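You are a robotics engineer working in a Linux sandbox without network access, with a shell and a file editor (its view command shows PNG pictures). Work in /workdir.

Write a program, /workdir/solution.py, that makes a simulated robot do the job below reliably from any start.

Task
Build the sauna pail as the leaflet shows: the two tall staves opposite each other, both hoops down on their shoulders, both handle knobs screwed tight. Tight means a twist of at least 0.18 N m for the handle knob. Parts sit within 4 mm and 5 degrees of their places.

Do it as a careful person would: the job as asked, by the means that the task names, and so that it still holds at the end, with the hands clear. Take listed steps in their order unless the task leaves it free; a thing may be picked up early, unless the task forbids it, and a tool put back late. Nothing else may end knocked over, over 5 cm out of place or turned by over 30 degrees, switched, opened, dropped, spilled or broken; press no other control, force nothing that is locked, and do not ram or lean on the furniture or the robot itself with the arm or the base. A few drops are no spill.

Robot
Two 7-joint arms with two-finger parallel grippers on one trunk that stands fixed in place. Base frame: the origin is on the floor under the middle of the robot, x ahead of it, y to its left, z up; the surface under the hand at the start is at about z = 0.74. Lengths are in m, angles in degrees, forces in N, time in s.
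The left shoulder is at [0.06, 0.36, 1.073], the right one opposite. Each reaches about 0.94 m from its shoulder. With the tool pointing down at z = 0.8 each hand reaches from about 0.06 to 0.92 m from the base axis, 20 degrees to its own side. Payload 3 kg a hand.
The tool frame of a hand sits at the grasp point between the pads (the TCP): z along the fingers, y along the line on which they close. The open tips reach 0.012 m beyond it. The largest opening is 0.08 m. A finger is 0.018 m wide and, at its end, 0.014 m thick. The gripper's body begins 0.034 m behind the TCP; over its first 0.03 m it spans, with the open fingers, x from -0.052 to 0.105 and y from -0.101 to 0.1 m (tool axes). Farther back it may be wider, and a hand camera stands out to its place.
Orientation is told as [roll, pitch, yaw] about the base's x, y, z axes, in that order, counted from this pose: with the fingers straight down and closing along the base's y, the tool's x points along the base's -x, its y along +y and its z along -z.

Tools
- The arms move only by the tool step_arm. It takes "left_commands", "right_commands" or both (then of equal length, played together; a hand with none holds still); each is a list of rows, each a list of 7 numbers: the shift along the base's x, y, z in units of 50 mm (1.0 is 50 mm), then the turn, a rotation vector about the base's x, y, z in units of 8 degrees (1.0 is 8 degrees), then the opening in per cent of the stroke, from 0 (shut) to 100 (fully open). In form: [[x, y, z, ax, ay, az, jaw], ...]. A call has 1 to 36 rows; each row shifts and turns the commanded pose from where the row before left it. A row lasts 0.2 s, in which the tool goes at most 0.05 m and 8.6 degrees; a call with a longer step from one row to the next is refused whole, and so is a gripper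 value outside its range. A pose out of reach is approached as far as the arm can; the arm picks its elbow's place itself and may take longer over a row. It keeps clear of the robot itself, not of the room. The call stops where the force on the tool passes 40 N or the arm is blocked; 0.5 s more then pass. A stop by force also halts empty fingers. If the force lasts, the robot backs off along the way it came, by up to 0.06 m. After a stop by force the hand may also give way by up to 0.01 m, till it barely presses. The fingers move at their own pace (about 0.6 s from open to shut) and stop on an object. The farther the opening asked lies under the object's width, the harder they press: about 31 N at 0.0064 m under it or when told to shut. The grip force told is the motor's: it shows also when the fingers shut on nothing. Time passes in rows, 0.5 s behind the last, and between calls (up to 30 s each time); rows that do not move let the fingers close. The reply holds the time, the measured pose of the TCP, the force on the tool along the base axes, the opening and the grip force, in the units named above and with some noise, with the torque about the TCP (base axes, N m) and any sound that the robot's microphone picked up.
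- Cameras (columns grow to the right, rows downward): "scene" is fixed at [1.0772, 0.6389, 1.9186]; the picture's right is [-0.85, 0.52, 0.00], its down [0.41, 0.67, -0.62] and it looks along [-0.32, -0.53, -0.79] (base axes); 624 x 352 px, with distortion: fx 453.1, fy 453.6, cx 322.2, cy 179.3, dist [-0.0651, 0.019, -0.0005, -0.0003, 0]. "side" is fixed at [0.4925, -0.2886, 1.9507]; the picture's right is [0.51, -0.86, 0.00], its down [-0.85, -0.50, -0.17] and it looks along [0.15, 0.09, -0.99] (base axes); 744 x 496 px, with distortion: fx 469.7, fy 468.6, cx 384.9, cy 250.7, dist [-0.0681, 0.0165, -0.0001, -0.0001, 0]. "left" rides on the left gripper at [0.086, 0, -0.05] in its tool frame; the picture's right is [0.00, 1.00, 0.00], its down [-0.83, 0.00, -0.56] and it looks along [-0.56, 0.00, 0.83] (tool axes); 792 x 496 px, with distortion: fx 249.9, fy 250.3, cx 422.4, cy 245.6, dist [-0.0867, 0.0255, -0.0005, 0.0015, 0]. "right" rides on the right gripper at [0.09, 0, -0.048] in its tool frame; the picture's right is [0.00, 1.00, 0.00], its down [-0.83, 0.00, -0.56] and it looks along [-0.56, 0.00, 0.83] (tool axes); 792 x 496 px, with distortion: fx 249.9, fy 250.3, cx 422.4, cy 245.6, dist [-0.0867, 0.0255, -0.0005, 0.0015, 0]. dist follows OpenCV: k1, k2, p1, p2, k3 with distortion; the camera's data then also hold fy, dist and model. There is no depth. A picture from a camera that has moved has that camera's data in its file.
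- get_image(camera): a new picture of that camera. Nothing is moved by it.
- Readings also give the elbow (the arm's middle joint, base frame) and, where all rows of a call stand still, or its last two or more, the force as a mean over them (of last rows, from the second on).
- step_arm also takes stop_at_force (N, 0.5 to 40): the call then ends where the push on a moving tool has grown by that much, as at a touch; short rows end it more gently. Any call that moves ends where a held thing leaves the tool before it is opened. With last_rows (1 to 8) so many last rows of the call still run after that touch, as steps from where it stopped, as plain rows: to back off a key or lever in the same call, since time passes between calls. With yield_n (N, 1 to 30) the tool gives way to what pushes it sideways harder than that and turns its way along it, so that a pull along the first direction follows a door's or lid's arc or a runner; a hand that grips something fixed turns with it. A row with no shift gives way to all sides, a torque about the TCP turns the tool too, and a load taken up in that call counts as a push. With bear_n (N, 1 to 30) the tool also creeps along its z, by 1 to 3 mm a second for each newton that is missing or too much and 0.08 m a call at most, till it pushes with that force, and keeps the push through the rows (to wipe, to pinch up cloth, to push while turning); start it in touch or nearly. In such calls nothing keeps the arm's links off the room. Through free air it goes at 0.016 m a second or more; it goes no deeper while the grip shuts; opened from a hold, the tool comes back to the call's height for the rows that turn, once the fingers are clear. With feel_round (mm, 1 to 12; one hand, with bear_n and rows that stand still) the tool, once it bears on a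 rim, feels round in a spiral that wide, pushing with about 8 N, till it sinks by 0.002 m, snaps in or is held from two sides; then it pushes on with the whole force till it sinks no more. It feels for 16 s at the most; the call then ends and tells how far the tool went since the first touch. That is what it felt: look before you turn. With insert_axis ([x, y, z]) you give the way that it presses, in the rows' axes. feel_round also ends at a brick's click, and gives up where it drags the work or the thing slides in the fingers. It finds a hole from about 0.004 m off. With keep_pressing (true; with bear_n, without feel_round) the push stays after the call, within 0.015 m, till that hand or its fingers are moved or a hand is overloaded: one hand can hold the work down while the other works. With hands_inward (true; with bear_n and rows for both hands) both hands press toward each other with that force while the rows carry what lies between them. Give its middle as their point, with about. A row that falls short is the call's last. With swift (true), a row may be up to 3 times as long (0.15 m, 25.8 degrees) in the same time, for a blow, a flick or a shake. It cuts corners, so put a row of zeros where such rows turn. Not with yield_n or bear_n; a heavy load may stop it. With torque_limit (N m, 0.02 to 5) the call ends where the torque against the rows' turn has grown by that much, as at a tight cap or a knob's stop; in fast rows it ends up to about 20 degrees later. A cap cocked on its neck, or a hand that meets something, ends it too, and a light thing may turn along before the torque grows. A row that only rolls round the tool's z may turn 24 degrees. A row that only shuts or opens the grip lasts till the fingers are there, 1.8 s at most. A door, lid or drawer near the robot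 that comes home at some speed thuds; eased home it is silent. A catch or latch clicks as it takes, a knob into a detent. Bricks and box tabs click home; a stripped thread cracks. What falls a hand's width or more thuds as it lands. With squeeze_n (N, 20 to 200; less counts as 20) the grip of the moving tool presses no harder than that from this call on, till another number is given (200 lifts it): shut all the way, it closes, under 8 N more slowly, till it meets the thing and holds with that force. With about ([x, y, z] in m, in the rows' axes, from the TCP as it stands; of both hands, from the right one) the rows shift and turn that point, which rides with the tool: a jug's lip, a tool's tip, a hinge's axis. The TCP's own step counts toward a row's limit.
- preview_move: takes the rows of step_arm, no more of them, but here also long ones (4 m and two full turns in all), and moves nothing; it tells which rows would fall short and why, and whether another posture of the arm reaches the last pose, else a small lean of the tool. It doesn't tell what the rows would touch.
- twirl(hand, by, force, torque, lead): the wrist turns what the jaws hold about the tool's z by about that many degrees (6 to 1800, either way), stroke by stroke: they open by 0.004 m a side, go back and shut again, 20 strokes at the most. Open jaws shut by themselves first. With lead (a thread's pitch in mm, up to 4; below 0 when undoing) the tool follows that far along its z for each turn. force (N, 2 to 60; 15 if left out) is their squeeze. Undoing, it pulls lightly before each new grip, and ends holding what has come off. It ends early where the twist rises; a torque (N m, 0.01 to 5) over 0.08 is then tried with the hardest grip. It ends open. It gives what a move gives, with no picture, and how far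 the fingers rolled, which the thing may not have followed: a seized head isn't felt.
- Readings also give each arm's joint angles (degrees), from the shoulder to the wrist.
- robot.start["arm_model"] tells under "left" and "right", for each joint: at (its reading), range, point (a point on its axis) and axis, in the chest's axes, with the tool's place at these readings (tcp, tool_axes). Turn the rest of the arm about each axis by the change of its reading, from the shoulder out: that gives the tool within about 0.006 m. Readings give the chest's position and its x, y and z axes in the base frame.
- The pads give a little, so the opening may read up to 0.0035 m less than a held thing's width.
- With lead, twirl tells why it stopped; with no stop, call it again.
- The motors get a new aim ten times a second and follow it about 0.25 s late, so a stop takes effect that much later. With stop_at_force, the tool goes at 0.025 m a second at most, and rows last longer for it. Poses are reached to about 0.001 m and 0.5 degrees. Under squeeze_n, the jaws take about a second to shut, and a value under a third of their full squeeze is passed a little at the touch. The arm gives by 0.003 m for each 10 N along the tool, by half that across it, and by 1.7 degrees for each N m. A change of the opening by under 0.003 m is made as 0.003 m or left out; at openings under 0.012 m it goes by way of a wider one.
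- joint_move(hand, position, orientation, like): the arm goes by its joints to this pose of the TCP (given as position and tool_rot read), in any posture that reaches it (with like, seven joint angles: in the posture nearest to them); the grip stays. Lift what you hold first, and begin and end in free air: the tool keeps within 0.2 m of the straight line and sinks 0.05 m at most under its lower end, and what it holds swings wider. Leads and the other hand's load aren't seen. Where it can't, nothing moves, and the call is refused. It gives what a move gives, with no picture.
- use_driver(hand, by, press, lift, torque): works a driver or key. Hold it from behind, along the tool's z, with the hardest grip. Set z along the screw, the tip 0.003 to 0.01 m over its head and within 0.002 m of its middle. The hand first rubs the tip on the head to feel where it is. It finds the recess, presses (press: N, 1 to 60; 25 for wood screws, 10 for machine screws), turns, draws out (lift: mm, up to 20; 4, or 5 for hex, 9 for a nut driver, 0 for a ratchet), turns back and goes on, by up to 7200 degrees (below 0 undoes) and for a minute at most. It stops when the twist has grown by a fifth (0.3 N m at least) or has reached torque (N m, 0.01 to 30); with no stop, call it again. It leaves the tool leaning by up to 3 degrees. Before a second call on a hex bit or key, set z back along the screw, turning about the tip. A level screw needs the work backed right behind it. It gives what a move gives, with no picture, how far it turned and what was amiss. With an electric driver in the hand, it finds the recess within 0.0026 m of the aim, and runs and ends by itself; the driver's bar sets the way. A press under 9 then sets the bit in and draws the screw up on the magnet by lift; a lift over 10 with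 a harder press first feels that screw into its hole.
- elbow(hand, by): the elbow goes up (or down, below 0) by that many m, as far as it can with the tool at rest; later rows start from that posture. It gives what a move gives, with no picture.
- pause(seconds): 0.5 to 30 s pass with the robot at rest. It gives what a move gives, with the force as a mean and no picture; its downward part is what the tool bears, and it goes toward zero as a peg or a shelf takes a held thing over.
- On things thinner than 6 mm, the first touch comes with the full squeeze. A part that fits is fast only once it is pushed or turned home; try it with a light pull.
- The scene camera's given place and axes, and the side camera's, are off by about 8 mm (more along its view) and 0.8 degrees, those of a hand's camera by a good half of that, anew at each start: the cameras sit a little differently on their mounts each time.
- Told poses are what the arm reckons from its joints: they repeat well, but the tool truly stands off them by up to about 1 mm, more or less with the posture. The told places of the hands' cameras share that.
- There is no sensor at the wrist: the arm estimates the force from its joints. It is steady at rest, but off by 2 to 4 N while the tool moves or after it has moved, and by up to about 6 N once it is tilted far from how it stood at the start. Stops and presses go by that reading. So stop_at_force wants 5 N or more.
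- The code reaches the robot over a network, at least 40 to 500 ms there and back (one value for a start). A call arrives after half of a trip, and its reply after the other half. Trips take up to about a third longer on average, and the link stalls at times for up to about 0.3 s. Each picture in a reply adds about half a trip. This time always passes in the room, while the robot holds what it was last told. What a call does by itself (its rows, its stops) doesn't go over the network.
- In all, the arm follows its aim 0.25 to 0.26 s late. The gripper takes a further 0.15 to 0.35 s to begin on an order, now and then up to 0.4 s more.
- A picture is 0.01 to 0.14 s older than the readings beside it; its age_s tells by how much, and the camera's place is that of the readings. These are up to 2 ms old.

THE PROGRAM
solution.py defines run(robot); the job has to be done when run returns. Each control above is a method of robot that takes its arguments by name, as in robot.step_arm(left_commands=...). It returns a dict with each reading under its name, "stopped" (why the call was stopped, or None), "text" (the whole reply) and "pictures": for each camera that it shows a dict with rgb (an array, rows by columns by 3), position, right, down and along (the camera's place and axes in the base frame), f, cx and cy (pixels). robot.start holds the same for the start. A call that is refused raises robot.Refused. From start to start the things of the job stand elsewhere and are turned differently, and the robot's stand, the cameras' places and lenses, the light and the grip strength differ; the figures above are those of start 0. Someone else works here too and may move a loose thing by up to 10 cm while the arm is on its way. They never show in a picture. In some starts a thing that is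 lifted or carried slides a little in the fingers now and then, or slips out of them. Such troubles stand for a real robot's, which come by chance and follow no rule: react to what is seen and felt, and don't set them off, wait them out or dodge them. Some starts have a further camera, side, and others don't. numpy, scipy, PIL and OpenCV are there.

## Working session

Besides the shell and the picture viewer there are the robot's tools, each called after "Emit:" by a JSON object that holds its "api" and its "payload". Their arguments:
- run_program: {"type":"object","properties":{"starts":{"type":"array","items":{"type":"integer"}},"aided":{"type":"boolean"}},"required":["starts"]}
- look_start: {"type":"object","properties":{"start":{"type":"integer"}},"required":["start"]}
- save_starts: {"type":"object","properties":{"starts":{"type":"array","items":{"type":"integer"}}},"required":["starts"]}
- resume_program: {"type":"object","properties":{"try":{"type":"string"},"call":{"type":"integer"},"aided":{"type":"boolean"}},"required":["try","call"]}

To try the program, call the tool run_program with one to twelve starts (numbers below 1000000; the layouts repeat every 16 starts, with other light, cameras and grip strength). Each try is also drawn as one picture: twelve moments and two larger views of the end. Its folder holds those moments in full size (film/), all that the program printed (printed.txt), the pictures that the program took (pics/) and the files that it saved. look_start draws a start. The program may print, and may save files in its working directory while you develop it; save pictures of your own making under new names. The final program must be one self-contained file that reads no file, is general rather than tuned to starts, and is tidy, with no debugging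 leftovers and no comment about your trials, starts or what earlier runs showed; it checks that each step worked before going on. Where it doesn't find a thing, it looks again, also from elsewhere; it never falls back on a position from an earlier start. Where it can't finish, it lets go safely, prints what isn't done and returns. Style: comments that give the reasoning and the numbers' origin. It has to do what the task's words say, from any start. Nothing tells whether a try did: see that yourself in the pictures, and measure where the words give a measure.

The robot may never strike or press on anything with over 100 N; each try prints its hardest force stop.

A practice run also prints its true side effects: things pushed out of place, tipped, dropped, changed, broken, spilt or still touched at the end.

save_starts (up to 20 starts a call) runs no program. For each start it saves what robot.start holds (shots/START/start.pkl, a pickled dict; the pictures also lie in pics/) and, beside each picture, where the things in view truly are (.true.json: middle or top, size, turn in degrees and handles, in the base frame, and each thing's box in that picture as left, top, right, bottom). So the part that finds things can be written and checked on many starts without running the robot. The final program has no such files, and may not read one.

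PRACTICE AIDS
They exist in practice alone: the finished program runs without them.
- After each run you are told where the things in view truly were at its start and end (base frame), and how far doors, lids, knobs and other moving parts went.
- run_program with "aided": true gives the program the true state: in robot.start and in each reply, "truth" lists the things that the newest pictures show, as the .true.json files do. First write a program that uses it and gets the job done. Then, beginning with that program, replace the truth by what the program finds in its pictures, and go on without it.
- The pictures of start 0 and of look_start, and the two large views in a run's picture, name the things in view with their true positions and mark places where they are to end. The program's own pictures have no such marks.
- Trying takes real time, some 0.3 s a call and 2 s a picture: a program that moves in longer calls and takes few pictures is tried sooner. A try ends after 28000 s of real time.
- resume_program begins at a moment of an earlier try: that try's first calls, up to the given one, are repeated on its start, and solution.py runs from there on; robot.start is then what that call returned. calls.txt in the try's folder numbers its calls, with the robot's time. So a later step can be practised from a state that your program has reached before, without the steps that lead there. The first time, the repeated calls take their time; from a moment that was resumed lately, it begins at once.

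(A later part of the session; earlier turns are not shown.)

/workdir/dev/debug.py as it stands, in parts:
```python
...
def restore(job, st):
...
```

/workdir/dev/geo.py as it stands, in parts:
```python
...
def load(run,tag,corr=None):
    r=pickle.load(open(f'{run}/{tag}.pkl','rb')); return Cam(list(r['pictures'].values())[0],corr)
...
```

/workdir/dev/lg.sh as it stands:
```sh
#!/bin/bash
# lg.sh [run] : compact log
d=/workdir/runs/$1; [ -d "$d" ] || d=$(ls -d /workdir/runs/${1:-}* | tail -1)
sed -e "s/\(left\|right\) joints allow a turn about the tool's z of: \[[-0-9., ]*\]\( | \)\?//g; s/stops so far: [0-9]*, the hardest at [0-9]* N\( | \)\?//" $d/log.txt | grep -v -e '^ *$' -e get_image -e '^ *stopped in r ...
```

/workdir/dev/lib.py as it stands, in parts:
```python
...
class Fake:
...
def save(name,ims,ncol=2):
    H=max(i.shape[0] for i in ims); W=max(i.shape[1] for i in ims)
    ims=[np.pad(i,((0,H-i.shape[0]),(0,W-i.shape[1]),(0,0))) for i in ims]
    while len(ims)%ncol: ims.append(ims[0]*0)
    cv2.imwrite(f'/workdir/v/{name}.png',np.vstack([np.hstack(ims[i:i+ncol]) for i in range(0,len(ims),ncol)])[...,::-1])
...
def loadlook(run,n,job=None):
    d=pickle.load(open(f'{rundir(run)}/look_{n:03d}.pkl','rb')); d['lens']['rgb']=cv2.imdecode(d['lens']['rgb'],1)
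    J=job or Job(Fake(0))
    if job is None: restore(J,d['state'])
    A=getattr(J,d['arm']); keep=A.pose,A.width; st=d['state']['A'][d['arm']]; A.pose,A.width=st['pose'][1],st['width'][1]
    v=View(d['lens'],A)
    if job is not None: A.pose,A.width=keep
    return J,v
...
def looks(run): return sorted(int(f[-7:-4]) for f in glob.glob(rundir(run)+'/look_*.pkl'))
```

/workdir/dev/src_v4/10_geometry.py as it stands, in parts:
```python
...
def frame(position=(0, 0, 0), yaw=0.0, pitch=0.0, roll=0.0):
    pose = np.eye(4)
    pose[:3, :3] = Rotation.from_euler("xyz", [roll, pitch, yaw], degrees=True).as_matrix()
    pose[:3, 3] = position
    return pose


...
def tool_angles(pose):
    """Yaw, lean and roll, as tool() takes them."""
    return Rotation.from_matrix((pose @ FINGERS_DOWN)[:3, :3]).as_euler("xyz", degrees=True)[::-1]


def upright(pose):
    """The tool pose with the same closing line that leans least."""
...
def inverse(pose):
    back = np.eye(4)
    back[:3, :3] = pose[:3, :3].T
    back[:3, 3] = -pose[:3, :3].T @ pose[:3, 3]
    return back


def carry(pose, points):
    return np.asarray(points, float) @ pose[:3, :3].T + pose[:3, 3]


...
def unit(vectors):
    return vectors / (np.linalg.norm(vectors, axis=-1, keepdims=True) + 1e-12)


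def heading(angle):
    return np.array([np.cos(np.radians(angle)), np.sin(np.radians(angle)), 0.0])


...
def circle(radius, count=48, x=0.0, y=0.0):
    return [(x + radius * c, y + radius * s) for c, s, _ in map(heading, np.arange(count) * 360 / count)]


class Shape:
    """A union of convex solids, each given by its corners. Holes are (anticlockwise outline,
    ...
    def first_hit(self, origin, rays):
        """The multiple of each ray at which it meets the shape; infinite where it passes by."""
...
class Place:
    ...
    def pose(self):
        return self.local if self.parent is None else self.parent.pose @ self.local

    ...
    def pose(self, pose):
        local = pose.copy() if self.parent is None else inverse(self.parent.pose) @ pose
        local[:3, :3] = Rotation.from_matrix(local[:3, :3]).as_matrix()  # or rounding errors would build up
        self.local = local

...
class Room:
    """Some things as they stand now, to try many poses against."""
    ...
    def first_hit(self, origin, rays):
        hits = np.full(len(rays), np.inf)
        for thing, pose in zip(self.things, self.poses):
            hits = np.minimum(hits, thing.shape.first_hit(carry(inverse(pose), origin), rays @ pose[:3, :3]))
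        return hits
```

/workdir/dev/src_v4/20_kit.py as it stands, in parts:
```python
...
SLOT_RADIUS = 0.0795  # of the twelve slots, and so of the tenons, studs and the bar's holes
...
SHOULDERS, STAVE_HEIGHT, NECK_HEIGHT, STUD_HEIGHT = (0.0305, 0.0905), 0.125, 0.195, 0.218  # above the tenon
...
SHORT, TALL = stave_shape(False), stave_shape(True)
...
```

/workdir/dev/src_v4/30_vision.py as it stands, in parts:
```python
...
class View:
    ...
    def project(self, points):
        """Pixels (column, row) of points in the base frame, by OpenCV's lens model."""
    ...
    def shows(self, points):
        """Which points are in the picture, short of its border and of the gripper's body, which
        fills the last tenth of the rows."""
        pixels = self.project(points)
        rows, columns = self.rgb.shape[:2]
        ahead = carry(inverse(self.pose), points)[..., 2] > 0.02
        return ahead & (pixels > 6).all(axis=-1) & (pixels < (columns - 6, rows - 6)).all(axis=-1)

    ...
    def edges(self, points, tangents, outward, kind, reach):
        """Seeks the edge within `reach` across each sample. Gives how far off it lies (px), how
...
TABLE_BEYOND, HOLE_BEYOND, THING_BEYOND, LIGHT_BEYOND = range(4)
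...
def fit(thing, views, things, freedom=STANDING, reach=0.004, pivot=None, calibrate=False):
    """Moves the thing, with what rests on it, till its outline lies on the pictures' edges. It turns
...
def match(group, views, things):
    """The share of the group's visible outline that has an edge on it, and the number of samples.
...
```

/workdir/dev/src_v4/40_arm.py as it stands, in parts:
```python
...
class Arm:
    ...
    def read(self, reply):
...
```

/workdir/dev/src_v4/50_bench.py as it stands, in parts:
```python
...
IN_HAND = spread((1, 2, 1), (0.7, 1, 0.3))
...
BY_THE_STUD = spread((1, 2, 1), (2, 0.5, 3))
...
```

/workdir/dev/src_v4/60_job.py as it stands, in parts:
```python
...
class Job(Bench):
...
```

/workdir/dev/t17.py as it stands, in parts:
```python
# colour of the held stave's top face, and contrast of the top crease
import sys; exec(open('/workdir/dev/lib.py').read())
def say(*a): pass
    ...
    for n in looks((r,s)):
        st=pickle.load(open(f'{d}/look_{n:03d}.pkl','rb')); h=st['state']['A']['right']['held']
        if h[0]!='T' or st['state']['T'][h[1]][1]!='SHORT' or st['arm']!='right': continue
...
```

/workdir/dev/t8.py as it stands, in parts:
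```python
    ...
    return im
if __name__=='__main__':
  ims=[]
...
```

```bash
cd /workdir; ls runs | tail -32 | tr '\n' ' '; grep -H -e "FAKE SLIDE" runs/03[1-4]_*/log.txt | head -20; grep -H SLID runs/03[0-5]_*/log.txt | cut -c1-150
```

```text
029_start6 029_start7 029_start8 029_start9 030_start14 030_start15 030_start16 030_start17 030_start18 030_start19 030_start20 030_start21 030_start22 030_start23 030_start24 030_start28 031_start17 032_start17 033_start17 034_start17 035_start25 035_start26 035_start27 035_start29 035_start30 035_start31 035_start32 035_start33 035_start34 035_start35 035_start36 035_start37 runs/032_start17/log.txt:  > FAKE SLIDE 0.012
runs/032_start17/log.txt:  > FAKE SLIDE 0.004
runs/032_start17/log.txt:  > FAKE SLIDE 0.008
runs/032_start17/log.txt:  > FAKE SLIDE 0.016
runs/032_start17/log.txt:  > FAKE SLIDE 0.02
runs/030_start15/log.txt:  > follow tall stave ok 0.90 n=54 SLID in hand [-13.6   1.8 -17.7] [-3.4 -1.3 -3.6]
runs/030_start15/log.txt:  > follow tall stave ok 0.97 n=75 SLID in hand [-29.    1.4 -28.8] [-3.3  3.7 -4.2]
runs/030_start15/log.txt:  > follow tall stave ok 0.89 n=71 SLID in hand [-26.6   2.5 -24.7] [-5.3  2.2 -8.1]
runs/030_start16/log.txt:  > follow liner ok 0.78 n=34 SLID in hand [-2.3 -1.8 -6.5] [ 1.8  0.3 -0. ]
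runs/030_start18/log.txt:  > follow tall stave ok 0.92 n=58 SLID in hand [-18.8   0.9 -17. ] [-0.2  1.7 -0.1]
runs/030_start19/log.txt:  > follow short stave ok 0.75 n=55 SLID in hand [ 3.8  0.5 -1.9] [ 0.5 11.1  0.2]
runs/030_start22/log.txt:  > follow short stave ok 0.90 n=21 SLID in hand [-5.9  0.8 -1. ] [ 0.3  7.2 -0.2]
runs/030_start22/log.txt:  > follow short stave ok 0.93 n=48 SLID in hand [-1.1  0.9 -1.2] [ 0.6 -0.  -0.2]
runs/030_start22/log.txt:  > follow short stave ok 0.89 n=65 SLID in hand [-21.1  -0.3 -11.4] [-3.2  5.9  0.5]
runs/030_start22/log.txt:  > follow short stave ok 0.72 n=66 SLID in hand [-21.1  -0.4 -12.8] [-0.7 13.   0.5]
runs/032_start17/log.txt:  > FAKE SLIDE 0.012
runs/032_start17/log.txt:  > follow short stave ok 0.97 n=38 [484   8] SLID in hand [  0.4  -0.4 -11.4] [-0.3  0.  -0.2]
runs/032_start17/log.txt:  > FAKE SLIDE 0.004
runs/032_start17/log.txt:  > FAKE SLIDE 0.008
runs/032_start17/log.txt:  > follow short stave ok 0.97 n=64 [747  33] SLID in hand [-3.4 -0.2 -7.4] [ 0.8 -0.3 -0.2]
runs/032_start17/log.txt:  > FAKE SLIDE 0.016
runs/032_start17/log.txt:  > follow short stave ok 0.98 n=42 [1035    9] SLID in hand [ -8.1  -0.6 -14.3] [-1.  -0.4  0.2]
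runs/032_start17/log.txt:  > FAKE SLIDE 0.02
runs/035_start26/log.txt:  > follow liner ok 0.95 n=52  SLID in hand [ 4.2 -1.  -0.3] [ 0.5 -0.2 -0. ]
runs/035_start29/log.txt:  > follow liner ok 0.89 n=44  SLID in hand [ 5.7  1.  -0.5] [-0.5  0.   0.1]
runs/035_start29/log.txt:  > follow liner ok 0.89 n=32  SLID in hand [ 5.7  1.2 -4.2] [-1.2 -0.4  0.4]
runs/035_start31/log.txt:  > follow short stave ok 0.91 n=44 [670  34] SLID in hand [  0.5   1.  -13.5] [0.4 1.6 0.2]
runs/035_start33/log.txt:  > follow short stave ok 0.91 n=42 [461  13] SLID in hand [-0.8 -0.8 -6.8] [0.2 1.8 0.4]
runs/035_start36/log.txt:  > follow liner ok 0.94 n=48  SLID in hand [4.4 0.6 0.1] [ 0.8 -0.1  0.3]
```

```bash
cd /workdir; cat > dev/t18.py <<'E'
# ledge scan experiment on all looks with a held stave
import sys; exec(open('/workdir/dev/lib.py').read())
def say(*a): pass
FINE_={s:Shape(s.solids,spacing=0.001) for s in (SHORT,TALL)}
def ledges(v,th,things):
    sh=FINE_[th.shape]; P=th.pose; eye=v.pose[:3,3]
    k=(np.abs(sh.tangents[:,0])>0.4)
    pts=carry(P,sh.points[k]); tan=sh.tangents[k]@P[:3,:3].T
    ok=v.shows(pts); pts,tan=pts[ok],tan[ok]
    rays=pts-eye; ok=(Room(things+v.hand).first_hit(eye,rays)-1)*np.linalg.norm(rays,axis=1)>-0.0005; pts,tan=pts[ok],tan[ok]
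    if not len(pts): return 0,0,pts,pts
    off,slope,c=v.edges(pts,tan,np.tile(P[:3,2],(len(pts),1)),np.full(len(pts),THING_BEYOND),0.002)
    rate=np.abs(slope@P[:3,2])/1000  # px per mm of slide
    w=np.clip(rate,0,1.5)
    good=np.clip(c/2-0.5,0,1)*(np.abs(off)<1.5)
    return (w*good).sum(),w.sum(),pts,good
def scan(J,v,slides):
    arm=v.arm; th=arm.held; pivot=upright(arm.pose); usual=BY_THE_STUD if arm.width < arm.grip.width - 0.003 else IN_HAND; out=[]
    for s in slides:
        th.pose=pivot@frame((0,0,s))@inverse(pivot)@arm.pose@inverse(arm.grip.pose); fit(th,[v],J.things,usual,0.004,pivot)
        out.append((s,*ledges(v,th,J.things)[:2],*match([th],[v],J.things),th.local))
    return out
if __name__=='__main__':
  J=Job(Fake(0)); res={}
  for d in sorted(glob.glob('/workdir/runs/%s'%sys.argv[1])):
    r,s=int(d[14:17]),int(d.split('start')[1]); seen=0
    for n in looks((r,s)):
        st=pickle.load(open(f'{d}/look_{n:03d}.pkl','rb')); h=st['state']['A']['right']['held']
        if h[0]!='T' or st['state']['T'][h[1]][1] not in ('SHORT','TALL') or st['arm']!='right': continue
        restore(J,st['state']); _,v=loadlook((r,s),n,J); v.arm.pose=v.tool
        o=scan(J,v,np.arange(0,0.025 if v.arm.held.shape is SHORT else 0.049,0.003))
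        res[r,s,n]=(v.arm.held.name,tool_angles(v.arm.grip.pose)[1],np.array([x[:5] for x in o]))
  pickle.dump(res,open(sys.argv[2],'wb'))
E
export OMP_NUM_THREADS=1; time timeout 500 python dev/t18.py '032_start17' /tmp/l32.pkl; python - <<'E'
import pickle,numpy as np
R=pickle.load(open('/tmp/l32.pkl','rb'))
for k,(nm,lean,a) in R.items(): print(k,nm[:5],round(lean),' '.join(f'{g/max(w,1):.2f}' for s,g,w,sh,c in a),'| w',round(a[0,2]))
E
```

```text
(32, 17, 91) short 0 0.17 0.15 0.24 0.36 0.45 0.44 0.24 0.19 0.23 | w 151
(32, 17, 93) short 0 0.19 0.23 0.27 0.45 0.44 0.32 0.16 0.25 0.22 | w 149
(32, 17, 95) short 0 0.14 0.25 0.34 0.35 0.47 0.33 0.22 0.21 0.22 | w 151
(32, 17, 97) short 0 0.23 0.27 0.28 0.35 0.39 0.24 0.18 0.12 0.15 | w 152
(32, 17, 105) short 0 0.16 0.40 0.19 0.16 0.16 0.10 0.09 0.16 0.14 | w 151
(32, 17, 107) short 0 0.24 0.42 0.40 0.16 0.18 0.15 0.12 0.15 0.17 | w 150
(32, 17, 109) short 0 0.40 0.39 0.40 0.15 0.24 0.13 0.11 0.15 0.15 | w 149
(32, 17, 111) short 0 0.41 0.45 0.14 0.11 0.18 0.12 0.13 0.20 0.30 | w 149
(32, 17, 119) short -30 0.13 0.36 0.45 0.45 0.32 0.29 0.18 0.13 0.08 | w 181
(32, 17, 122) short -30 0.06 0.32 0.40 0.38 0.27 0.28 0.13 0.10 0.07 | w 181
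(32, 17, 124) short -30 0.13 0.22 0.37 0.36 0.24 0.17 0.14 0.14 0.11 | w 125
(32, 17, 126) short -30 0.17 0.16 0.41 0.41 0.50 0.42 0.54 0.41 0.44 | w 71
(32, 17, 135) short -30 0.07 0.07 0.07 0.06 0.32 0.40 0.36 0.22 0.14 | w 180
(32, 17, 137) short -30 0.13 0.10 0.10 0.11 0.42 0.43 0.35 0.26 0.14 | w 178
(32, 17, 139) short -30 0.05 0.07 0.12 0.15 0.34 0.33 0.28 0.25 0.17 | w 180
(32, 17, 141) short -30 0.10 0.10 0.11 0.14 0.30 0.26 0.15 0.12 0.04 | w 162
real	0m7.808s
user	0m7.655s
sys	0m0.094s
```

```bash
cd /workdir; cat > dev/t19.py <<'E'
import sys; __name__='x'; exec(open('/workdir/dev/t18.py').read())
ims=[]
for a in sys.argv[1:]:
    r,s,n,mm=map(int,a.split('/')); J,v=loadlook((r,s),n); scan(J,v,[mm/1000]); g,w,pts,good=ledges(v,v.arm.held,J.things)
    sc=3; im=cv2.resize(v.lens['rgb'],None,fx=sc,fy=sc,interpolation=cv2.INTER_CUBIC)
    for p,gd in zip((v.project(pts)+.5)*sc-.5,good): cv2.circle(im,(int(round(p[0])),int(round(p[1]))),1,(int(255*(1-gd)),int(255*gd),0),-1)
    im=im[::-1,::-1][60:1250,930:1300].copy(); cv2.putText(im,a+f' {g/w:.2f}',(5,20),0,.6,(255,255,0),2); ims.append(im)
save('a',ims,len(ims))
E
python dev/t19.py 35/31/169/0 35/31/169/12 32/17/93/12 32/17/122/8 30/18/$(grep -B3 -m1 SLID runs/030_start18/log.txt | grep -o '^#[0-9]* get_image' | tail -1 | tr -dc 0-9)/24
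```

```text
(no output)
```

View /workdir/v/a.png

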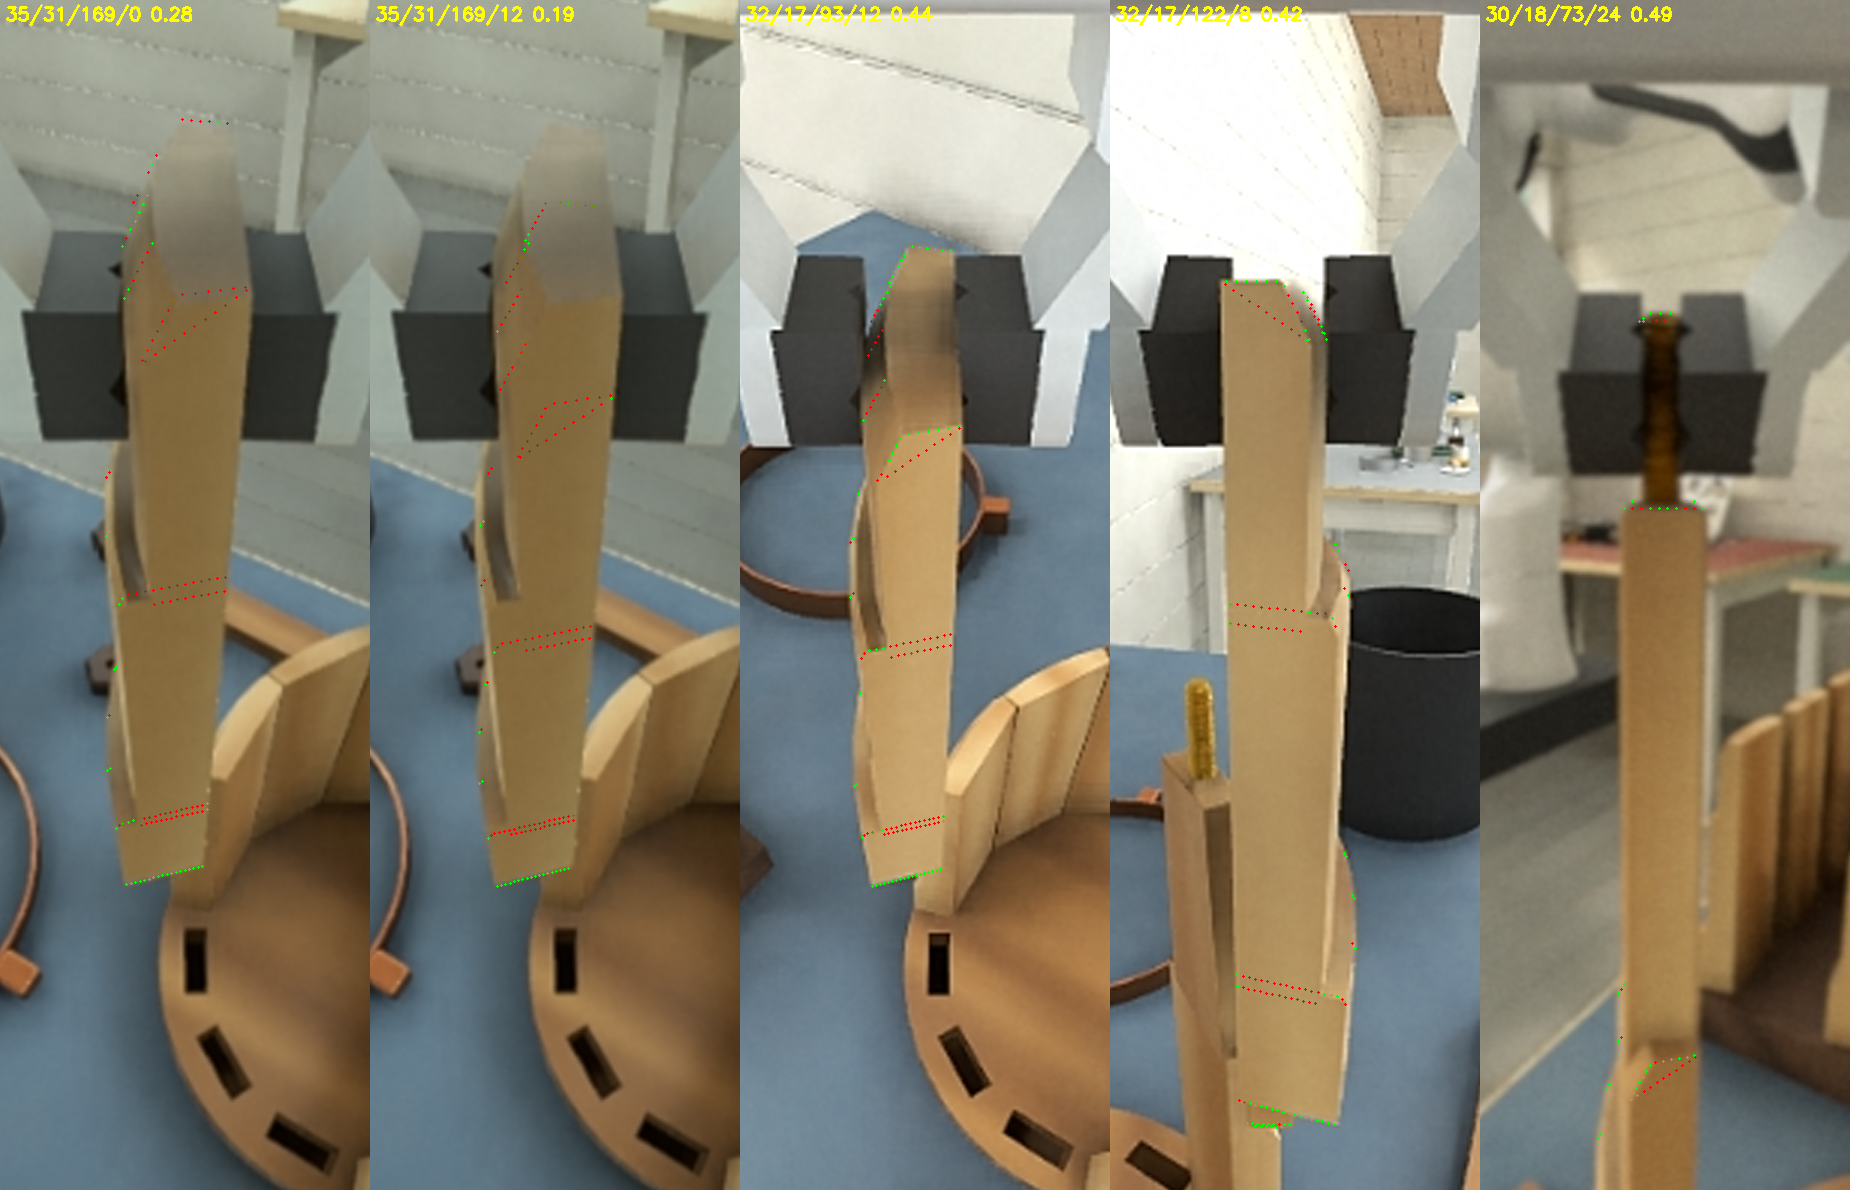

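```bash
cd /workdir; python - <<'E'
s=open('dev/t18.py').read()
a=s.index('FINE_='); b=s.index('def scan')
s=s[:a]+'''def marks(tall):
    def rim(r,z): return np.array([r*heading(14.6)[0]-SLOT_RADIUS,r*heading(14.6)[1],z])
    segs=[((-0.0054,0.0194,STAVE_HEIGHT),rim(0.083,STAVE_HEIGHT)),(rim(0.083,STAVE_HEIGHT),rim(0.0862,STAVE_HEIGHT-0.0058)),(rim(0.0862,SHOULDERS[1]),rim(0.0892,SHOULDERS[1]))]
    if tall: segs+=[((-0.0054,0.0126,NECK_HEIGHT),(0.0046,0.0126,NECK_HEIGHT)),((-0.002,0.002,STUD_HEIGHT),(0.002,0.002,STUD_HEIGHT))]
    segs=np.array(segs,float); segs=np.vstack([segs,segs*(1,-1,1)])
    return np.vstack([a+(b-a)*np.array([[.25],[.5],[.75]]) for a,b in segs]),np.repeat(unit(segs[:,1]-segs[:,0]),3,axis=0)
MK={SHORT:marks(0),TALL:marks(1)}
def ledges(v,th,things):
    P=th.pose; eye=v.pose[:3,3]; pts,tan=MK[th.shape]; pts=carry(P,pts); tan=tan@P[:3,:3].T
    rays=pts-eye; ok=v.shows(pts)&((Room(things+v.hand).first_hit(eye,rays)-1)*np.linalg.norm(rays,axis=1)>-0.001); pts,tan=pts[ok],tan[ok]
    if not len(pts): return 0,0,pts,pts
    off,slope,c=v.edges(pts,tan,np.tile(P[:3,2],(len(pts),1)),np.full(len(pts),THING_BEYOND),0.0015)
    good=c**2/(c**2+3.0**2)
    return good.sum(),len(good),pts,good
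'''+s[b:]
open('dev/t18.py','w').write(s)
E
export OMP_NUM_THREADS=1; (timeout 550 python dev/t18.py '03[02]_start*' /tmp/l30.pkl & timeout 550 python dev/t18.py '035_start*' /tmp/l35.pkl; wait); cat > /tmp/an.py <<'E'
import pickle,numpy as np
R={**pickle.load(open('/tmp/l30.pkl','rb')),**pickle.load(open('/tmp/l35.pkl','rb'))}; print(len(R))
base=[]
for k,(nm,lean,a) in R.items():
    sc=a[:,1]/np.maximum(a[:,2],1); j=sc.argmax(); base.append(sc[0])
    if sc[j]-sc[0]>0.12 and j>1 or k[0]==32 or k[:2]==(35,31) and k[2] in (169,171): print(k,nm[:5],round(lean),' '.join(f'{x*100:2.0f}' for x in sc),'| n',a[[0,j],2].astype(int),'share',np.round(a[[0,j],3],2))
print(np.round(np.percentile(base,[1,5,25,50,75]),2))
E
python /tmp/an.py
```

```text
1068
(30, 14, 123) short -30  0  0  0  0  0 96 99 95  0 | n [0 1] share [0.96 0.25]
(30, 15, 49) tall  -40 40 57 51 54 49 42 41 55 54 41 57 60 66 68 76 67 26 | n [15 15] share [0.69 0.94]
(30, 15, 51) tall  -40 56 57 57 60 57 55 58 61 44 56 66 69 62 64 62 61 46 | n [15 15] share [0.73 0.89]
(30, 15, 55) tall  -40 44 64 58 53 51 49 49 57 54 54 69 70 70 79 63 56 40 | n [15 16] share [0.28 0.95]
(30, 18, 71) tall  -40 45 51 40 47 37 60 64 71 87 85 46 23 26 27 26 29 42 | n [12 15] share [0.82 0.97]
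(30, 18, 73) tall  -40 37 51 49 41 36 44 58 63 82 80 47 18 15 17 26 20 38 | n [12 15] share [0.66 0.91]
(30, 18, 75) tall  -40 41 47 38 35 40 52 54 60 80 79 36 18 20 18 19 21 39 | n [12 15] share [0.69 0.9 ]
(30, 18, 77) tall  -40 45 48 42 44 37 44 61 65 82 82 34 24 15 18 24 23 39 | n [12 15] share [0.68 0.9 ]
(30, 18, 79) tall  -40 39 54 39 44 34 48 53 58 80 78 42 21 24 21 24 28 40 | n [12 15] share [0.66 0.91]
(30, 18, 81) tall  -40 42 49 42 44 38 46 53 66 81 81 25 26 13 15 26 27 38 | n [12 15] share [0.67 0.9 ]
(30, 18, 83) tall  -40 37 51 42 47 35 46 62 57 81 78 32 18 16 16 26 28 37 | n [12 15] share [0.7 0.9]
(30, 18, 85) tall  -40 39 45 47 44 35 50 46 71 81 78 39 22 18 17 21 28 38 | n [12 15] share [0.73 0.92]
(30, 18, 87) tall  -40 38 51 39 46 34 46 55 64 81 82 45 25 18 16 23 23 38 | n [12 15] share [0.68 0.9 ]
(30, 18, 89) tall  -40 47 53 36 56 42 50 51 65 85 84 35 23 19 18 23 30 39 | n [12 15] share [0.71 0.88]
(30, 20, 132) short -30  0  0  0  0 92  0  0  0 98 | n [0 1] share [0.96 0.22]
(30, 24, 202) short -30  0  0  0  0  0  0  0  0 98 | n [0 1] share [1.   0.31]
(32, 17, 91) short 0 72 65 54 86 85 86 30 17 33 | n [12 15] share [0.8  0.97]
(32, 17, 93) short 0 50 52 65 94 94 93 37 33 19 | n [12 15] share [0.83 0.96]
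(32, 17, 95) short 0 47 50 72 93 93 93 63 31 17 | n [12 15] share [0.66 0.97]
(32, 17, 97) short 0 47 64 73 88 89 87 42 25 12 | n [12 15] share [0.66 0.99]
(32, 17, 105) short 0 38 82 80 17 21 16 16 20 23 | n [12 12] share [0.83 0.91]
(32, 17, 107) short 0 45 86 86 43 29 21 13 16 23 | n [12 12] share [0.94 0.95]
(32, 17, 109) short 0 87 86 86 32 23 15 19 20 21 | n [12 12] share [0.99 0.99]
(32, 17, 111) short 0 87 88 69 23 25 15 23 13 13 | n [12 12] share [0.95 0.96]
(32, 17, 119) short -30 44 73 93 92 90 13 13  8 10 | n [9 9] share [0.74 0.98]
(32, 17, 122) short -30 31 52 90 90 37 12 13  8 11 | n [9 9] share [0.65 0.93]
(32, 17, 124) short -30 31 42 91 82 54 14 11 12  5 | n [9 9] share [0.79 0.99]
(32, 17, 126) short -30 42 40 93  0  0  0  0  0  0 | n [8 5] share [0.81 0.98]
(32, 17, 135) short -30 47 40 40 45 90 92 89 13 14 | n [ 9 12] share [0.61 0.98]
(32, 17, 137) short -30 54 58 68 59 95 94 94 71 13 | n [ 9 12] share [0.73 0.9 ]
(32, 17, 139) short -30 27 53 70 63 81 96 95 71 12 | n [ 9 12] share [0.72 1.  ]
(32, 17, 141) short -30 47 51 61 62 70 96 95 70  8 | n [ 9 12] share [0.6  0.95]
(35, 27, 198) short -30  0  0 96  0  0  0  0  0  0 | n [0 1] share [1.   0.96]
(35, 31, 169) short 0 56 49 18 20 17 10 11 13 20 | n [12 12] share [0.9 0.9]
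(35, 31, 171) short 0 57 57 16 22 20 16 16 17 25 | n [12 12] share [0.93 0.93]
(35, 36, 194) short -30  0  0  0  0  0  0  0 91  0 | n [0 1] share [0.97 0.58]
[0.32 0.57 0.77 0.85 0.92]
```

```bash
cat > /tmp/an2.py <<'E'
import pickle,numpy as np
R={**pickle.load(open('/tmp/l30.pkl','rb')),**pickle.load(open('/tmp/l35.pkl','rb'))}
def truth(k):
    if k[:2]==(30,15) and 49<=k[2]<=57: return 40
    if k[:2]==(30,18) and 71<=k[2]<=89: return 25
    if k[0]==32: return 12 if k[2]<100 else 4 if k[2]<115 else 8 if k[2]<130 else 16
    return 0
for name,f in dict(ev1=lambda a:(2*a[:,1]-a[:,2])+a[:,4]*(2*a[:,3]-1),ev3=lambda a:3*(2*a[:,1]-a[:,2])+a[:,4]*(2*a[:,3]-1),
                   sh=lambda a:100*((a[:,1]+1.5)/(a[:,2]+3)+(a[:,3]*a[:,4]+5)/(a[:,4]+10)), bad=lambda a:-3*(a[:,2]-a[:,1])-a[:,4]*(1-a[:,3])).items():
    F=[];T=[]
    for k,(nm,lean,a) in R.items():
        sc=f(a); j=sc.argmax(); t=truth(k)
        if t==0 and j>1: F.append((round(sc[j]-sc[0]),k,3*int(j)))
        elif t>4: T.append((round(sc[j]-sc[0]),3*int(j)-t))
    print(name,'false',sorted(F)[::-1][:7]); print('   true',sorted(T))
E
python /tmp/an2.py
```

```text
ev1 false [(25, (30, 15, 71), 33), (23, (30, 15, 63), 24), (19, (30, 15, 77), 42), (19, (30, 15, 75), 42), (16, (30, 15, 73), 39), (16, (30, 15, 61), 42), (15, (30, 15, 79), 42)]
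   true [(9, -2), (18, 3), (23, -1), (25, -10), (25, -2), (27, -1), (28, -3), (29, -7), (29, 2), (30, -7), (31, 2), (33, 2), (34, -7), (34, -1), (34, 1), (35, 2), (35, 2), (36, -1), (39, -1), (41, -2), (41, 2), (42, 0), (43, 2), (44, -3), (44, 2), (47, -10), (106, -1)]
ev3 false [(25, (30, 15, 63), 24), (22, (30, 15, 71), 33), (14, (30, 15, 75), 39), (14, (30, 15, 65), 27), (12, (30, 15, 77), 42), (11, (30, 15, 79), 42), (10, (30, 15, 73), 39)]
   true [(21, -2), (29, -3), (37, -7), (43, -1), (47, -10), (47, -2), (48, -1), (49, -4), (50, -1), (51, -1), (52, 2), (54, 2), (55, -3), (55, -1), (55, 1), (57, -1), (57, 2), (58, 2), (59, -2), (59, -1), (59, 2), (64, 2), (66, -1), (67, 0), (69, -1), (71, -3), (128, -1)]
sh false [(17, (30, 15, 71), 33), (17, (30, 15, 63), 24), (11, (30, 15, 65), 27), (10, (30, 15, 75), 39), (9, (35, 27, 198), 6), (9, (30, 15, 79), 42), (8, (30, 15, 77), 36)]
   true [(25, -7), (26, -3), (30, -4), (31, -10), (42, -2), (46, -1), (47, -3), (47, -1), (47, 2), (49, 2), (50, -1), (50, 2), (51, -1), (52, 2), (53, -1), (55, -1), (55, 2), (57, -2), (59, -1), (60, -2), (62, -3), (65, -3), (65, -1), (66, -1), (67, 1), (77, -1), (88, -1)]
bad false [(12, (30, 15, 71), 33), (12, (30, 15, 63), 24), (9, (30, 22, 124), 18), (9, (30, 15, 75), 39), (8, (30, 15, 77), 39), (8, (30, 15, 73), 39), (8, (30, 15, 65), 27)]
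   true [(11, -3), (15, 2), (16, -7), (17, 1), (18, -7), (19, -10), (22, -3), (23, -2), (23, -1), (24, -1), (24, -1), (25, -1), (26, -1), (26, -1), (26, 1), (27, -2), (27, -1), (27, -1), (27, -1), (27, -1), (28, -1), (28, 2), (30, -3), (30, -1), (30, 2), (32, -3), (60, -1)]
```

```bash
cd /workdir; for d in runs/029_* runs/030_* runs/035_*; do grep -B3 "not where it was" $d/log.txt | grep -e "track.*FAILED" -e "search True" | head -4 | sed -e "s|^|$(basename $d) |; s/moved.*->//; s/tilt.*//; s/  */ /g" | cut -c1-120; done; echo; grep -c "" /dev/null; grep -h TROUBLE runs/030_*/log.txt runs/035_*/log.txt | sort | uniq -c | sort -rn
```

```text
029_start0 > search True 0.89 n=415 pail [ 739.3 -178.3 740. ] yaw 33.9 
029_start11 > search True 0.93 n=302 pail [ 722.5 -185.1 739.6] yaw 33.8 
029_start11 > search True 0.91 n=298 pail [ 722.8 -185. 739.7] yaw 33.8 
029_start11 > search True 0.92 n=298 pail [ 722.7 -184.7 740. ] yaw 33.9 
029_start6 > track handle bar FAILED 0.01 n=148 handle bar [ 561.9 -218.6 740.5] yaw 87.4 
029_start6 > search True 0.67 n=137 handle bar [ 556.3 -175.6 741.3] yaw 86.9 
029_start6 > track handle bar FAILED 0.64 n=140 handle bar [ 556.3 -175.6 741.3] yaw 86.9 
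029_start6 > search True 0.95 n=137 handle bar [ 557.3 -153.4 740.5] yaw 87.1 
029_start9 > track pail FAILED 0.02 n=305 pail [ 752.3 -201.1 740.5] yaw -9.2 
029_start9 > search True 1.00 n=296 pail [ 744.9 -274.9 740.6] yaw -9.0 
030_start16 > search True 0.99 n=218 narrow hoop [ 837.9 -516. 741.1] yaw 89.3 
030_start16 > search True 0.90 n=304 pail [ 729.2 -181. 741.7] yaw 34.2 
030_start16 > search True 0.88 n=301 pail [ 729.5 -180.4 741.3] yaw 34.0 
030_start16 > search True 0.88 n=314 pail [ 729. -180.5 741.4] yaw 33.9 
030_start17 > search True 0.89 n=309 pail [ 728.3 -208.3 739.8] yaw 41.3 
030_start17 > search True 0.90 n=318 pail [ 728.3 -208.4 740.1] yaw 41.4 
030_start17 > search True 0.91 n=304 pail [ 728.7 -208.5 740. ] yaw 41.3 
030_start17 > search True 0.93 n=316 pail [ 729. -208.5 739.9] yaw 41.2 
030_start18 > search True 1.00 n=298 pail [ 827.7 -178.3 740.9] yaw 32.2 
030_start18 > search True 0.90 n=134 liner [ 615.8 -572.2 740.4] yaw -11.4 
030_start18 > search True 0.90 n=134 liner [ 615.7 -572.1 740.2] yaw -14.6 
030_start20 > search True 0.91 n=226 narrow hoop [ 834.9 -423.3 741.1] yaw 89.2 
030_start20 > search True 0.81 n=306 pail [ 745.4 -231.1 741.6] yaw 16.8 
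030_start20 > search True 0.77 n=314 pail [ 745.6 -230.9 741.6] yaw 17.3 
030_start20 > search True 0.76 n=308 pail [ 745.9 -230.8 741.6] yaw 17.5 
030_start23 > search True 0.87 n=132 liner [ 611.7 -549.1 740.3] yaw -10.2 
030_start23 > search True 0.81 n=302 pail [ 727.1 -204.4 741. ] yaw 14.3 
030_start23 > search True 0.82 n=307 pail [ 727.3 -204.4 741.2] yaw 14.3 
030_start24 > search True 0.98 n=221 wide hoop [853. 70.3 740.2] yaw 127.8 
035_start25 > track narrow hoop FAILED 0.00 n=176 narrow hoop [ 810.7 -490.2 742.2] yaw 93.4 
035_start25 > search True 0.89 n=185 narrow hoop [ 784.8 -564.8 742. ] yaw 93.0 
035_start25 > track handle bar FAILED 0.04 n=137 handle bar [ 708.4 -419.8 740. ] yaw 66.8 
035_start25 > search True 1.00 n=139 handle bar [ 716.2 -422.8 741.4] yaw 67.1 
035_start29 > track pail FAILED 0.08 n=274 pail [ 710.5 -196. 741. ] yaw 48.5 
035_start29 > search True 0.95 n=281 pail [ 719.8 -211.5 740.7] yaw 48.9 
035_start30 > search True 0.97 n=255 pail [ 692. -269.2 741.5] yaw 22.3 
035_start30 > search True 1.00 n=658 pail [ 691.8 -269.1 741.5] yaw 22.2 
035_start30 > search True 0.97 n=402 rack [615.2 135.6 741.9] yaw -176.2 
035_start30 > search True 0.97 n=400 rack [615.2 135.7 742.2] yaw -176.2 
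035_start37 > search True 0.95 n=297 pail [ 715.6 -218.5 740.6] yaw 33.2 
035_start37 > search True 0.97 n=405 rack [618.4 128.2 740.8] yaw 174.1 
035_start37 > search True 0.97 n=410 rack [618.2 128.2 741. ] yaw 174.1 
035_start37 > search True 0.97 n=407 rack [618.1 128.1 741.1] yaw 174.0 

0
     24   > TROUBLE the pail is not where it was
     15   > TROUBLE the rack is not where it was
     12   > TROUBLE no clear way for the right arm
     11   > TROUBLE the right arm fell short
      6   > TROUBLE the first knob is out of reach
      5   > TROUBLE the tall stave is not to be found
      5   > TROUBLE the short stave is not to be found
      5   > TROUBLE the second knob is not to be found
      3   > TROUBLE the short stave is not in the fingers
      3   > TROUBLE the pail's bottom did not follow
      3   > TROUBLE the narrow hoop is not where it was
      3   > TROUBLE the liner is not where it was
      2   > TROUBLE the short stave has slid in the fingers
      2   > TROUBLE the right arm was stopped: stopped in row 9 (right hand): the force on the tool passed its limit at 40 N (the readings are from after the stop); the commanded pose is now the measured one
      2   > TROUBLE the narrow hoop is not in the fingers
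      2   > TROUBLE the left arm fell short
      1   > TROUBLE the wide hoop is not where it was
      1   > TROUBLE the wide hoop is not in the fingers
      1   > TROUBLE the wide hoop is caught
      1   > TROUBLE the tall stave is not in the fingers
      1   > TROUBLE the tall stave is caught
      1   > TROUBLE the second knob won't go on its stud
      1   > TROUBLE the second knob is not in the fingers
      1   > TROUBLE the right arm does not reach so far
      1   > TROUBLE the handle bar is not where it was
      1   > TROUBLE the first knob won't go on its stud
      1   > TROUBLE the first knob is not in the fingers
```

```bash
cd /workdir; dev/lg.sh 035_start29 | grep -B32 -m1 "track pail FAILED" | cut -c1-190
```

```text
 > mount left [2.3 0.1 9.5] [0.3 0.4 0.3] pail [710.5 -196. 741.] yaw 48.5 tilt 0.1
 > PICK left wide hoop [891.5 90.6 741.4] yaw 64.3 tilt 0.1 [-15. -30. 0.] [0.024 0.089 0.017]
#218 t=585.6 left rows=31 p=[0.824, 0.1515, 0.798] r=[0.3, -29.8, 49.3] F=[-0.6, 2.1, -0.9] w=0.0295 g=0.1
#219 t=587.4 elbow left rows=0 {'by': 0.044021294907859554} p=[0.8241, 0.1515, 0.799] r=[0.2, -29.9, 49.3] F=[-0.7, 1.9, -1.1] w=0.0295 g=0.1
 > arrived [-1.2 -1.1 2.5] [-0.2 0.2 0.] posture (94, 2, (0.676), ([0.36, 0.25, 1.15])) elbow [0.34 0.21 1.14]
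 > track wide hoop ok 0.99 n=128 moved [-1.8 1.5 -1.7] [0.1 0.1 0.2] -> wide hoop [889.4 89.6 739.7] yaw 64.5 tilt 0.1
#221 t=590.3 left rows=9 p=[0.82, 0.1489, 0.756] r=[0.2, -29.8, 49.3] F=[-0.5, 0.8, -0.4] w=0.0295 g=0.1
#222 t=591.8 left rows=2 p=[0.8202, 0.1486, 0.7562] r=[-0.2, -29.8, 49.4] F=[-1.1, 1.0, -0.1] w=0.0022 g=40.7
#223 t=593.9 left rows=7 p=[0.8188, 0.1492, 0.8073] r=[0.3, -30.2, 49.7] F=[-1.6, 0.6, -2.8] w=0.0022 g=41.4
 > follow wide hoop ok 0.97 n=23 in hand [-0.4 0.6 0.2] [0.3 0.1 0.1]
#225 t=596.7 left rows=7 p=[0.8625, 0.1781, 0.7863] r=[-0.4, -30.0, 19.6] F=[-2.6, 0.2, -1.7] w=0.0022 g=41.0
 > arrived [-0.6 -0.4 1.2] [-0.1 -0.1 -0.3] posture (62, 0, (0.674), ([0.37, 0.29, 1.14])) elbow [0.36 0.26 1.14]
 > follow wide hoop ok 0.97 n=23 in hand [-0.4 0.6 0.2] [0.3 0.1 0.1]
#227 t=599.7 left rows=9 touch p=[0.8619, 0.1766, 0.756] r=[-0.5, -29.7, 19.6] F=[-2.6, 1.1, 1.0] w=0.0022 g=40.6
#228 t=601.0 left rows=2 p=[0.8615, 0.1761, 0.7545] r=[0.0, -29.5, 18.8] F=[-1.9, -1.4, 1.7] w=0.0301 g=0.0
#229 t=606.7 left rows=24 p=[0.4503, 0.5, 1.1196] r=[0.2, -0.1, 0.5] F=[-0.1, 1.7, -0.6] w=0.0303 g=0.0
 > arrived [-0.3 0. 0.4] [-0.2 -0.1 -0.5] posture (-20, 0, (0.413), ([0. , 0.34, 1.39])) elbow [-0. 0.35 1.39]
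 > PICK right wide hoop [891.5 90.6 740.] yaw 34.3 tilt 0.0 [180. 37. 0.] [-0.108 0. 0.017]
#230 t=615.6 right rows=36 p=[0.8008, 0.0303, 0.7988] r=[-0.1, 36.8, -145.7] F=[0.6, 1.2, 1.3] w=0.04 g=0.1
 the right wrist leant on something, up to 9 N
#231 t=616.5 right rows=1 p=[0.8004, 0.0307, 0.7986] r=[0.0, 36.8, -145.7] F=[0.8, 1.2, 1.4] w=0.04 g=0.0
 the right wrist leant on something, up to 6 N
#232 t=618.2 elbow right rows=0 {'by': 0.023636268678570493} p=[0.8004, 0.0315, 0.799] r=[-0.1, 36.8, -145.7] F=[0.3, -0.7, -0.8] w=0.04 g=0.1
 > arrived [-0.5 -2.6 -0.4] [0.1 -0.2 0.] posture (-204, 1, (0.666), ([0.34, -0.21, 1.13])) elbow [0.36 -0.24 1.13]
 > track wide hoop ok 0.86 n=175 moved [2.6 -1.8 1.] [-0.1 -0. 0.3] -> wide hoop [894.7 90.6 741.] yaw 34.6 tilt 0.1
#234 t=621.1 right rows=9 p=[0.804, 0.0299, 0.7568] r=[0.1, 37.3, -145.1] F=[1.7, -0.7, 1.3] w=0.04 g=0.0
#235 t=622.7 right rows=2 p=[0.8039, 0.0298, 0.7569] r=[0.0, 37.3, -145.2] F=[1.3, 0.1, 0.8] w=0.0139 g=41.0
#236 t=624.8 right rows=7 p=[0.8056, 0.0292, 0.8079] r=[0.1, 36.8, -145.6] F=[0.4, 0.3, -3.3] w=0.0139 g=40.8
 > follow wide hoop ok 1.00 n=120 in hand [-0.2 0.5 0.2] [0.1 0.2 0.1]
#238 t=631.4 right rows=22 p=[0.6278, -0.1242, 1.0231] r=[0.1, 37.2, 138.7] F=[0.7, 0.8, -2.7] w=0.0139 g=40.5
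 > arrived [-1.8 -0.1 -0.4] [-0.2 0. -0.3] posture (-78, 1, (0.509), ([0.18, -0.29, 1.37])) elbow [0.14 -0.22 1.36]
 > follow wide hoop ok 0.94 n=85 in hand [-0.4 0.6 0.2] [0. 0.5 -0.1]
 > track pail FAILED 0.08 n=274 moved [0. 0. 0.] [0. 0. 0.] -> pail [710.5 -196. 741.] yaw 48.5 tilt 0.1
```

```bash
cd /workdir; dev/lg.sh 035_start25 | grep -B12 -A6 -m1 "fell short" | cut -c1-190
```

```text
#224 t=569.8 right rows=11 p=[0.5451, -0.2682, 0.9393] r=[0.1, -25.1, 20.4] F=[-2.6, -1.0, 1.7] w=0.0359 g=0.0
 > arrived [-0.8 -0.1 -0.] [-0. -0.1 0.1] posture (-34, 0, (0.335), ([0.13, -0.34, 1.39])) elbow [0.13 -0.34 1.39]
#226 t=573.6 right rows=15 p=[0.7887, -0.3802, 0.9388] r=[0.1, -25.2, 110.3] F=[-0.7, 0.7, -1.3] w=0.0359 g=0.1
 > arrived [0.4 0.5 -0.] [0. -0.2 0.2] posture (-124, 0, (0.685), ([0.35, -0.4 , 1.22])) elbow [0.36 -0.37 1.21]
 > track pail ok 0.97 n=326 moved [1.3 -2.1 2.4] [0. 0.1 0.5] -> pail [724.3 -203.3 741.3] yaw 21.0 tilt 0.0
 > sits wide hoop 0.0 0.89 n=44 [-0. 0.1 -0.1] [-0.3 -0.1 -0.5]
 > STATE 227 set_part narrow hoop
 > PICK right narrow hoop [811.5 -491.2 740.3] yaw 93.6 tilt 0.1 [120. 0. 0.] [0.076 0.044 0.016]
#228 t=579.0 right rows=17 p=[0.7634, -0.4161, 0.791] r=[-0.2, 0.2, -146.2] F=[-1.0, 1.5, 0.9] w=0.0298 g=0.0
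 > arrived [1.6 -1.1 0.2] [0.2 0.1 -0.2] posture (-204, 19, (0.624), ([0.34, -0.45, 1.21])) elbow [0.35 -0.43 1.21]
 > track narrow hoop ok 0.88 n=180 moved [1. 0.7 1.9] [0.2 0.1 -0.2] -> narrow hoop [810.7 -490.2 742.2] yaw 93.4 tilt 0.1
#230 t=581.3 right rows=8 p=[0.7626, -0.4158, 0.7661] r=[-0.2, 0.3, -146.6] F=[-3.1, -0.2, 17.1] w=0.0299 g=0.3
 > TROUBLE the right arm fell short
 > STATE 230 set_part narrow hoop
 > PICK right narrow hoop [810.7 -490.2 742.2] yaw 93.4 tilt 0.1 [60. 0. 0.] [-0.076 0.044 0.016]
#231 t=585.8 right rows=15 p=[0.77, -0.5677, 0.7842] r=[0.4, -0.2, 153.6] F=[-1.5, 2.4, 1.0] w=0.0298 g=0.0
 > TROUBLE the right arm fell short
 > STATE 231 set_part narrow hoop
 > PICK right narrow hoop [810.7 -490.2 742.2] yaw 93.4 tilt 0.1 [60. 0. 0.] [-0.076 0.044 0.016]
```

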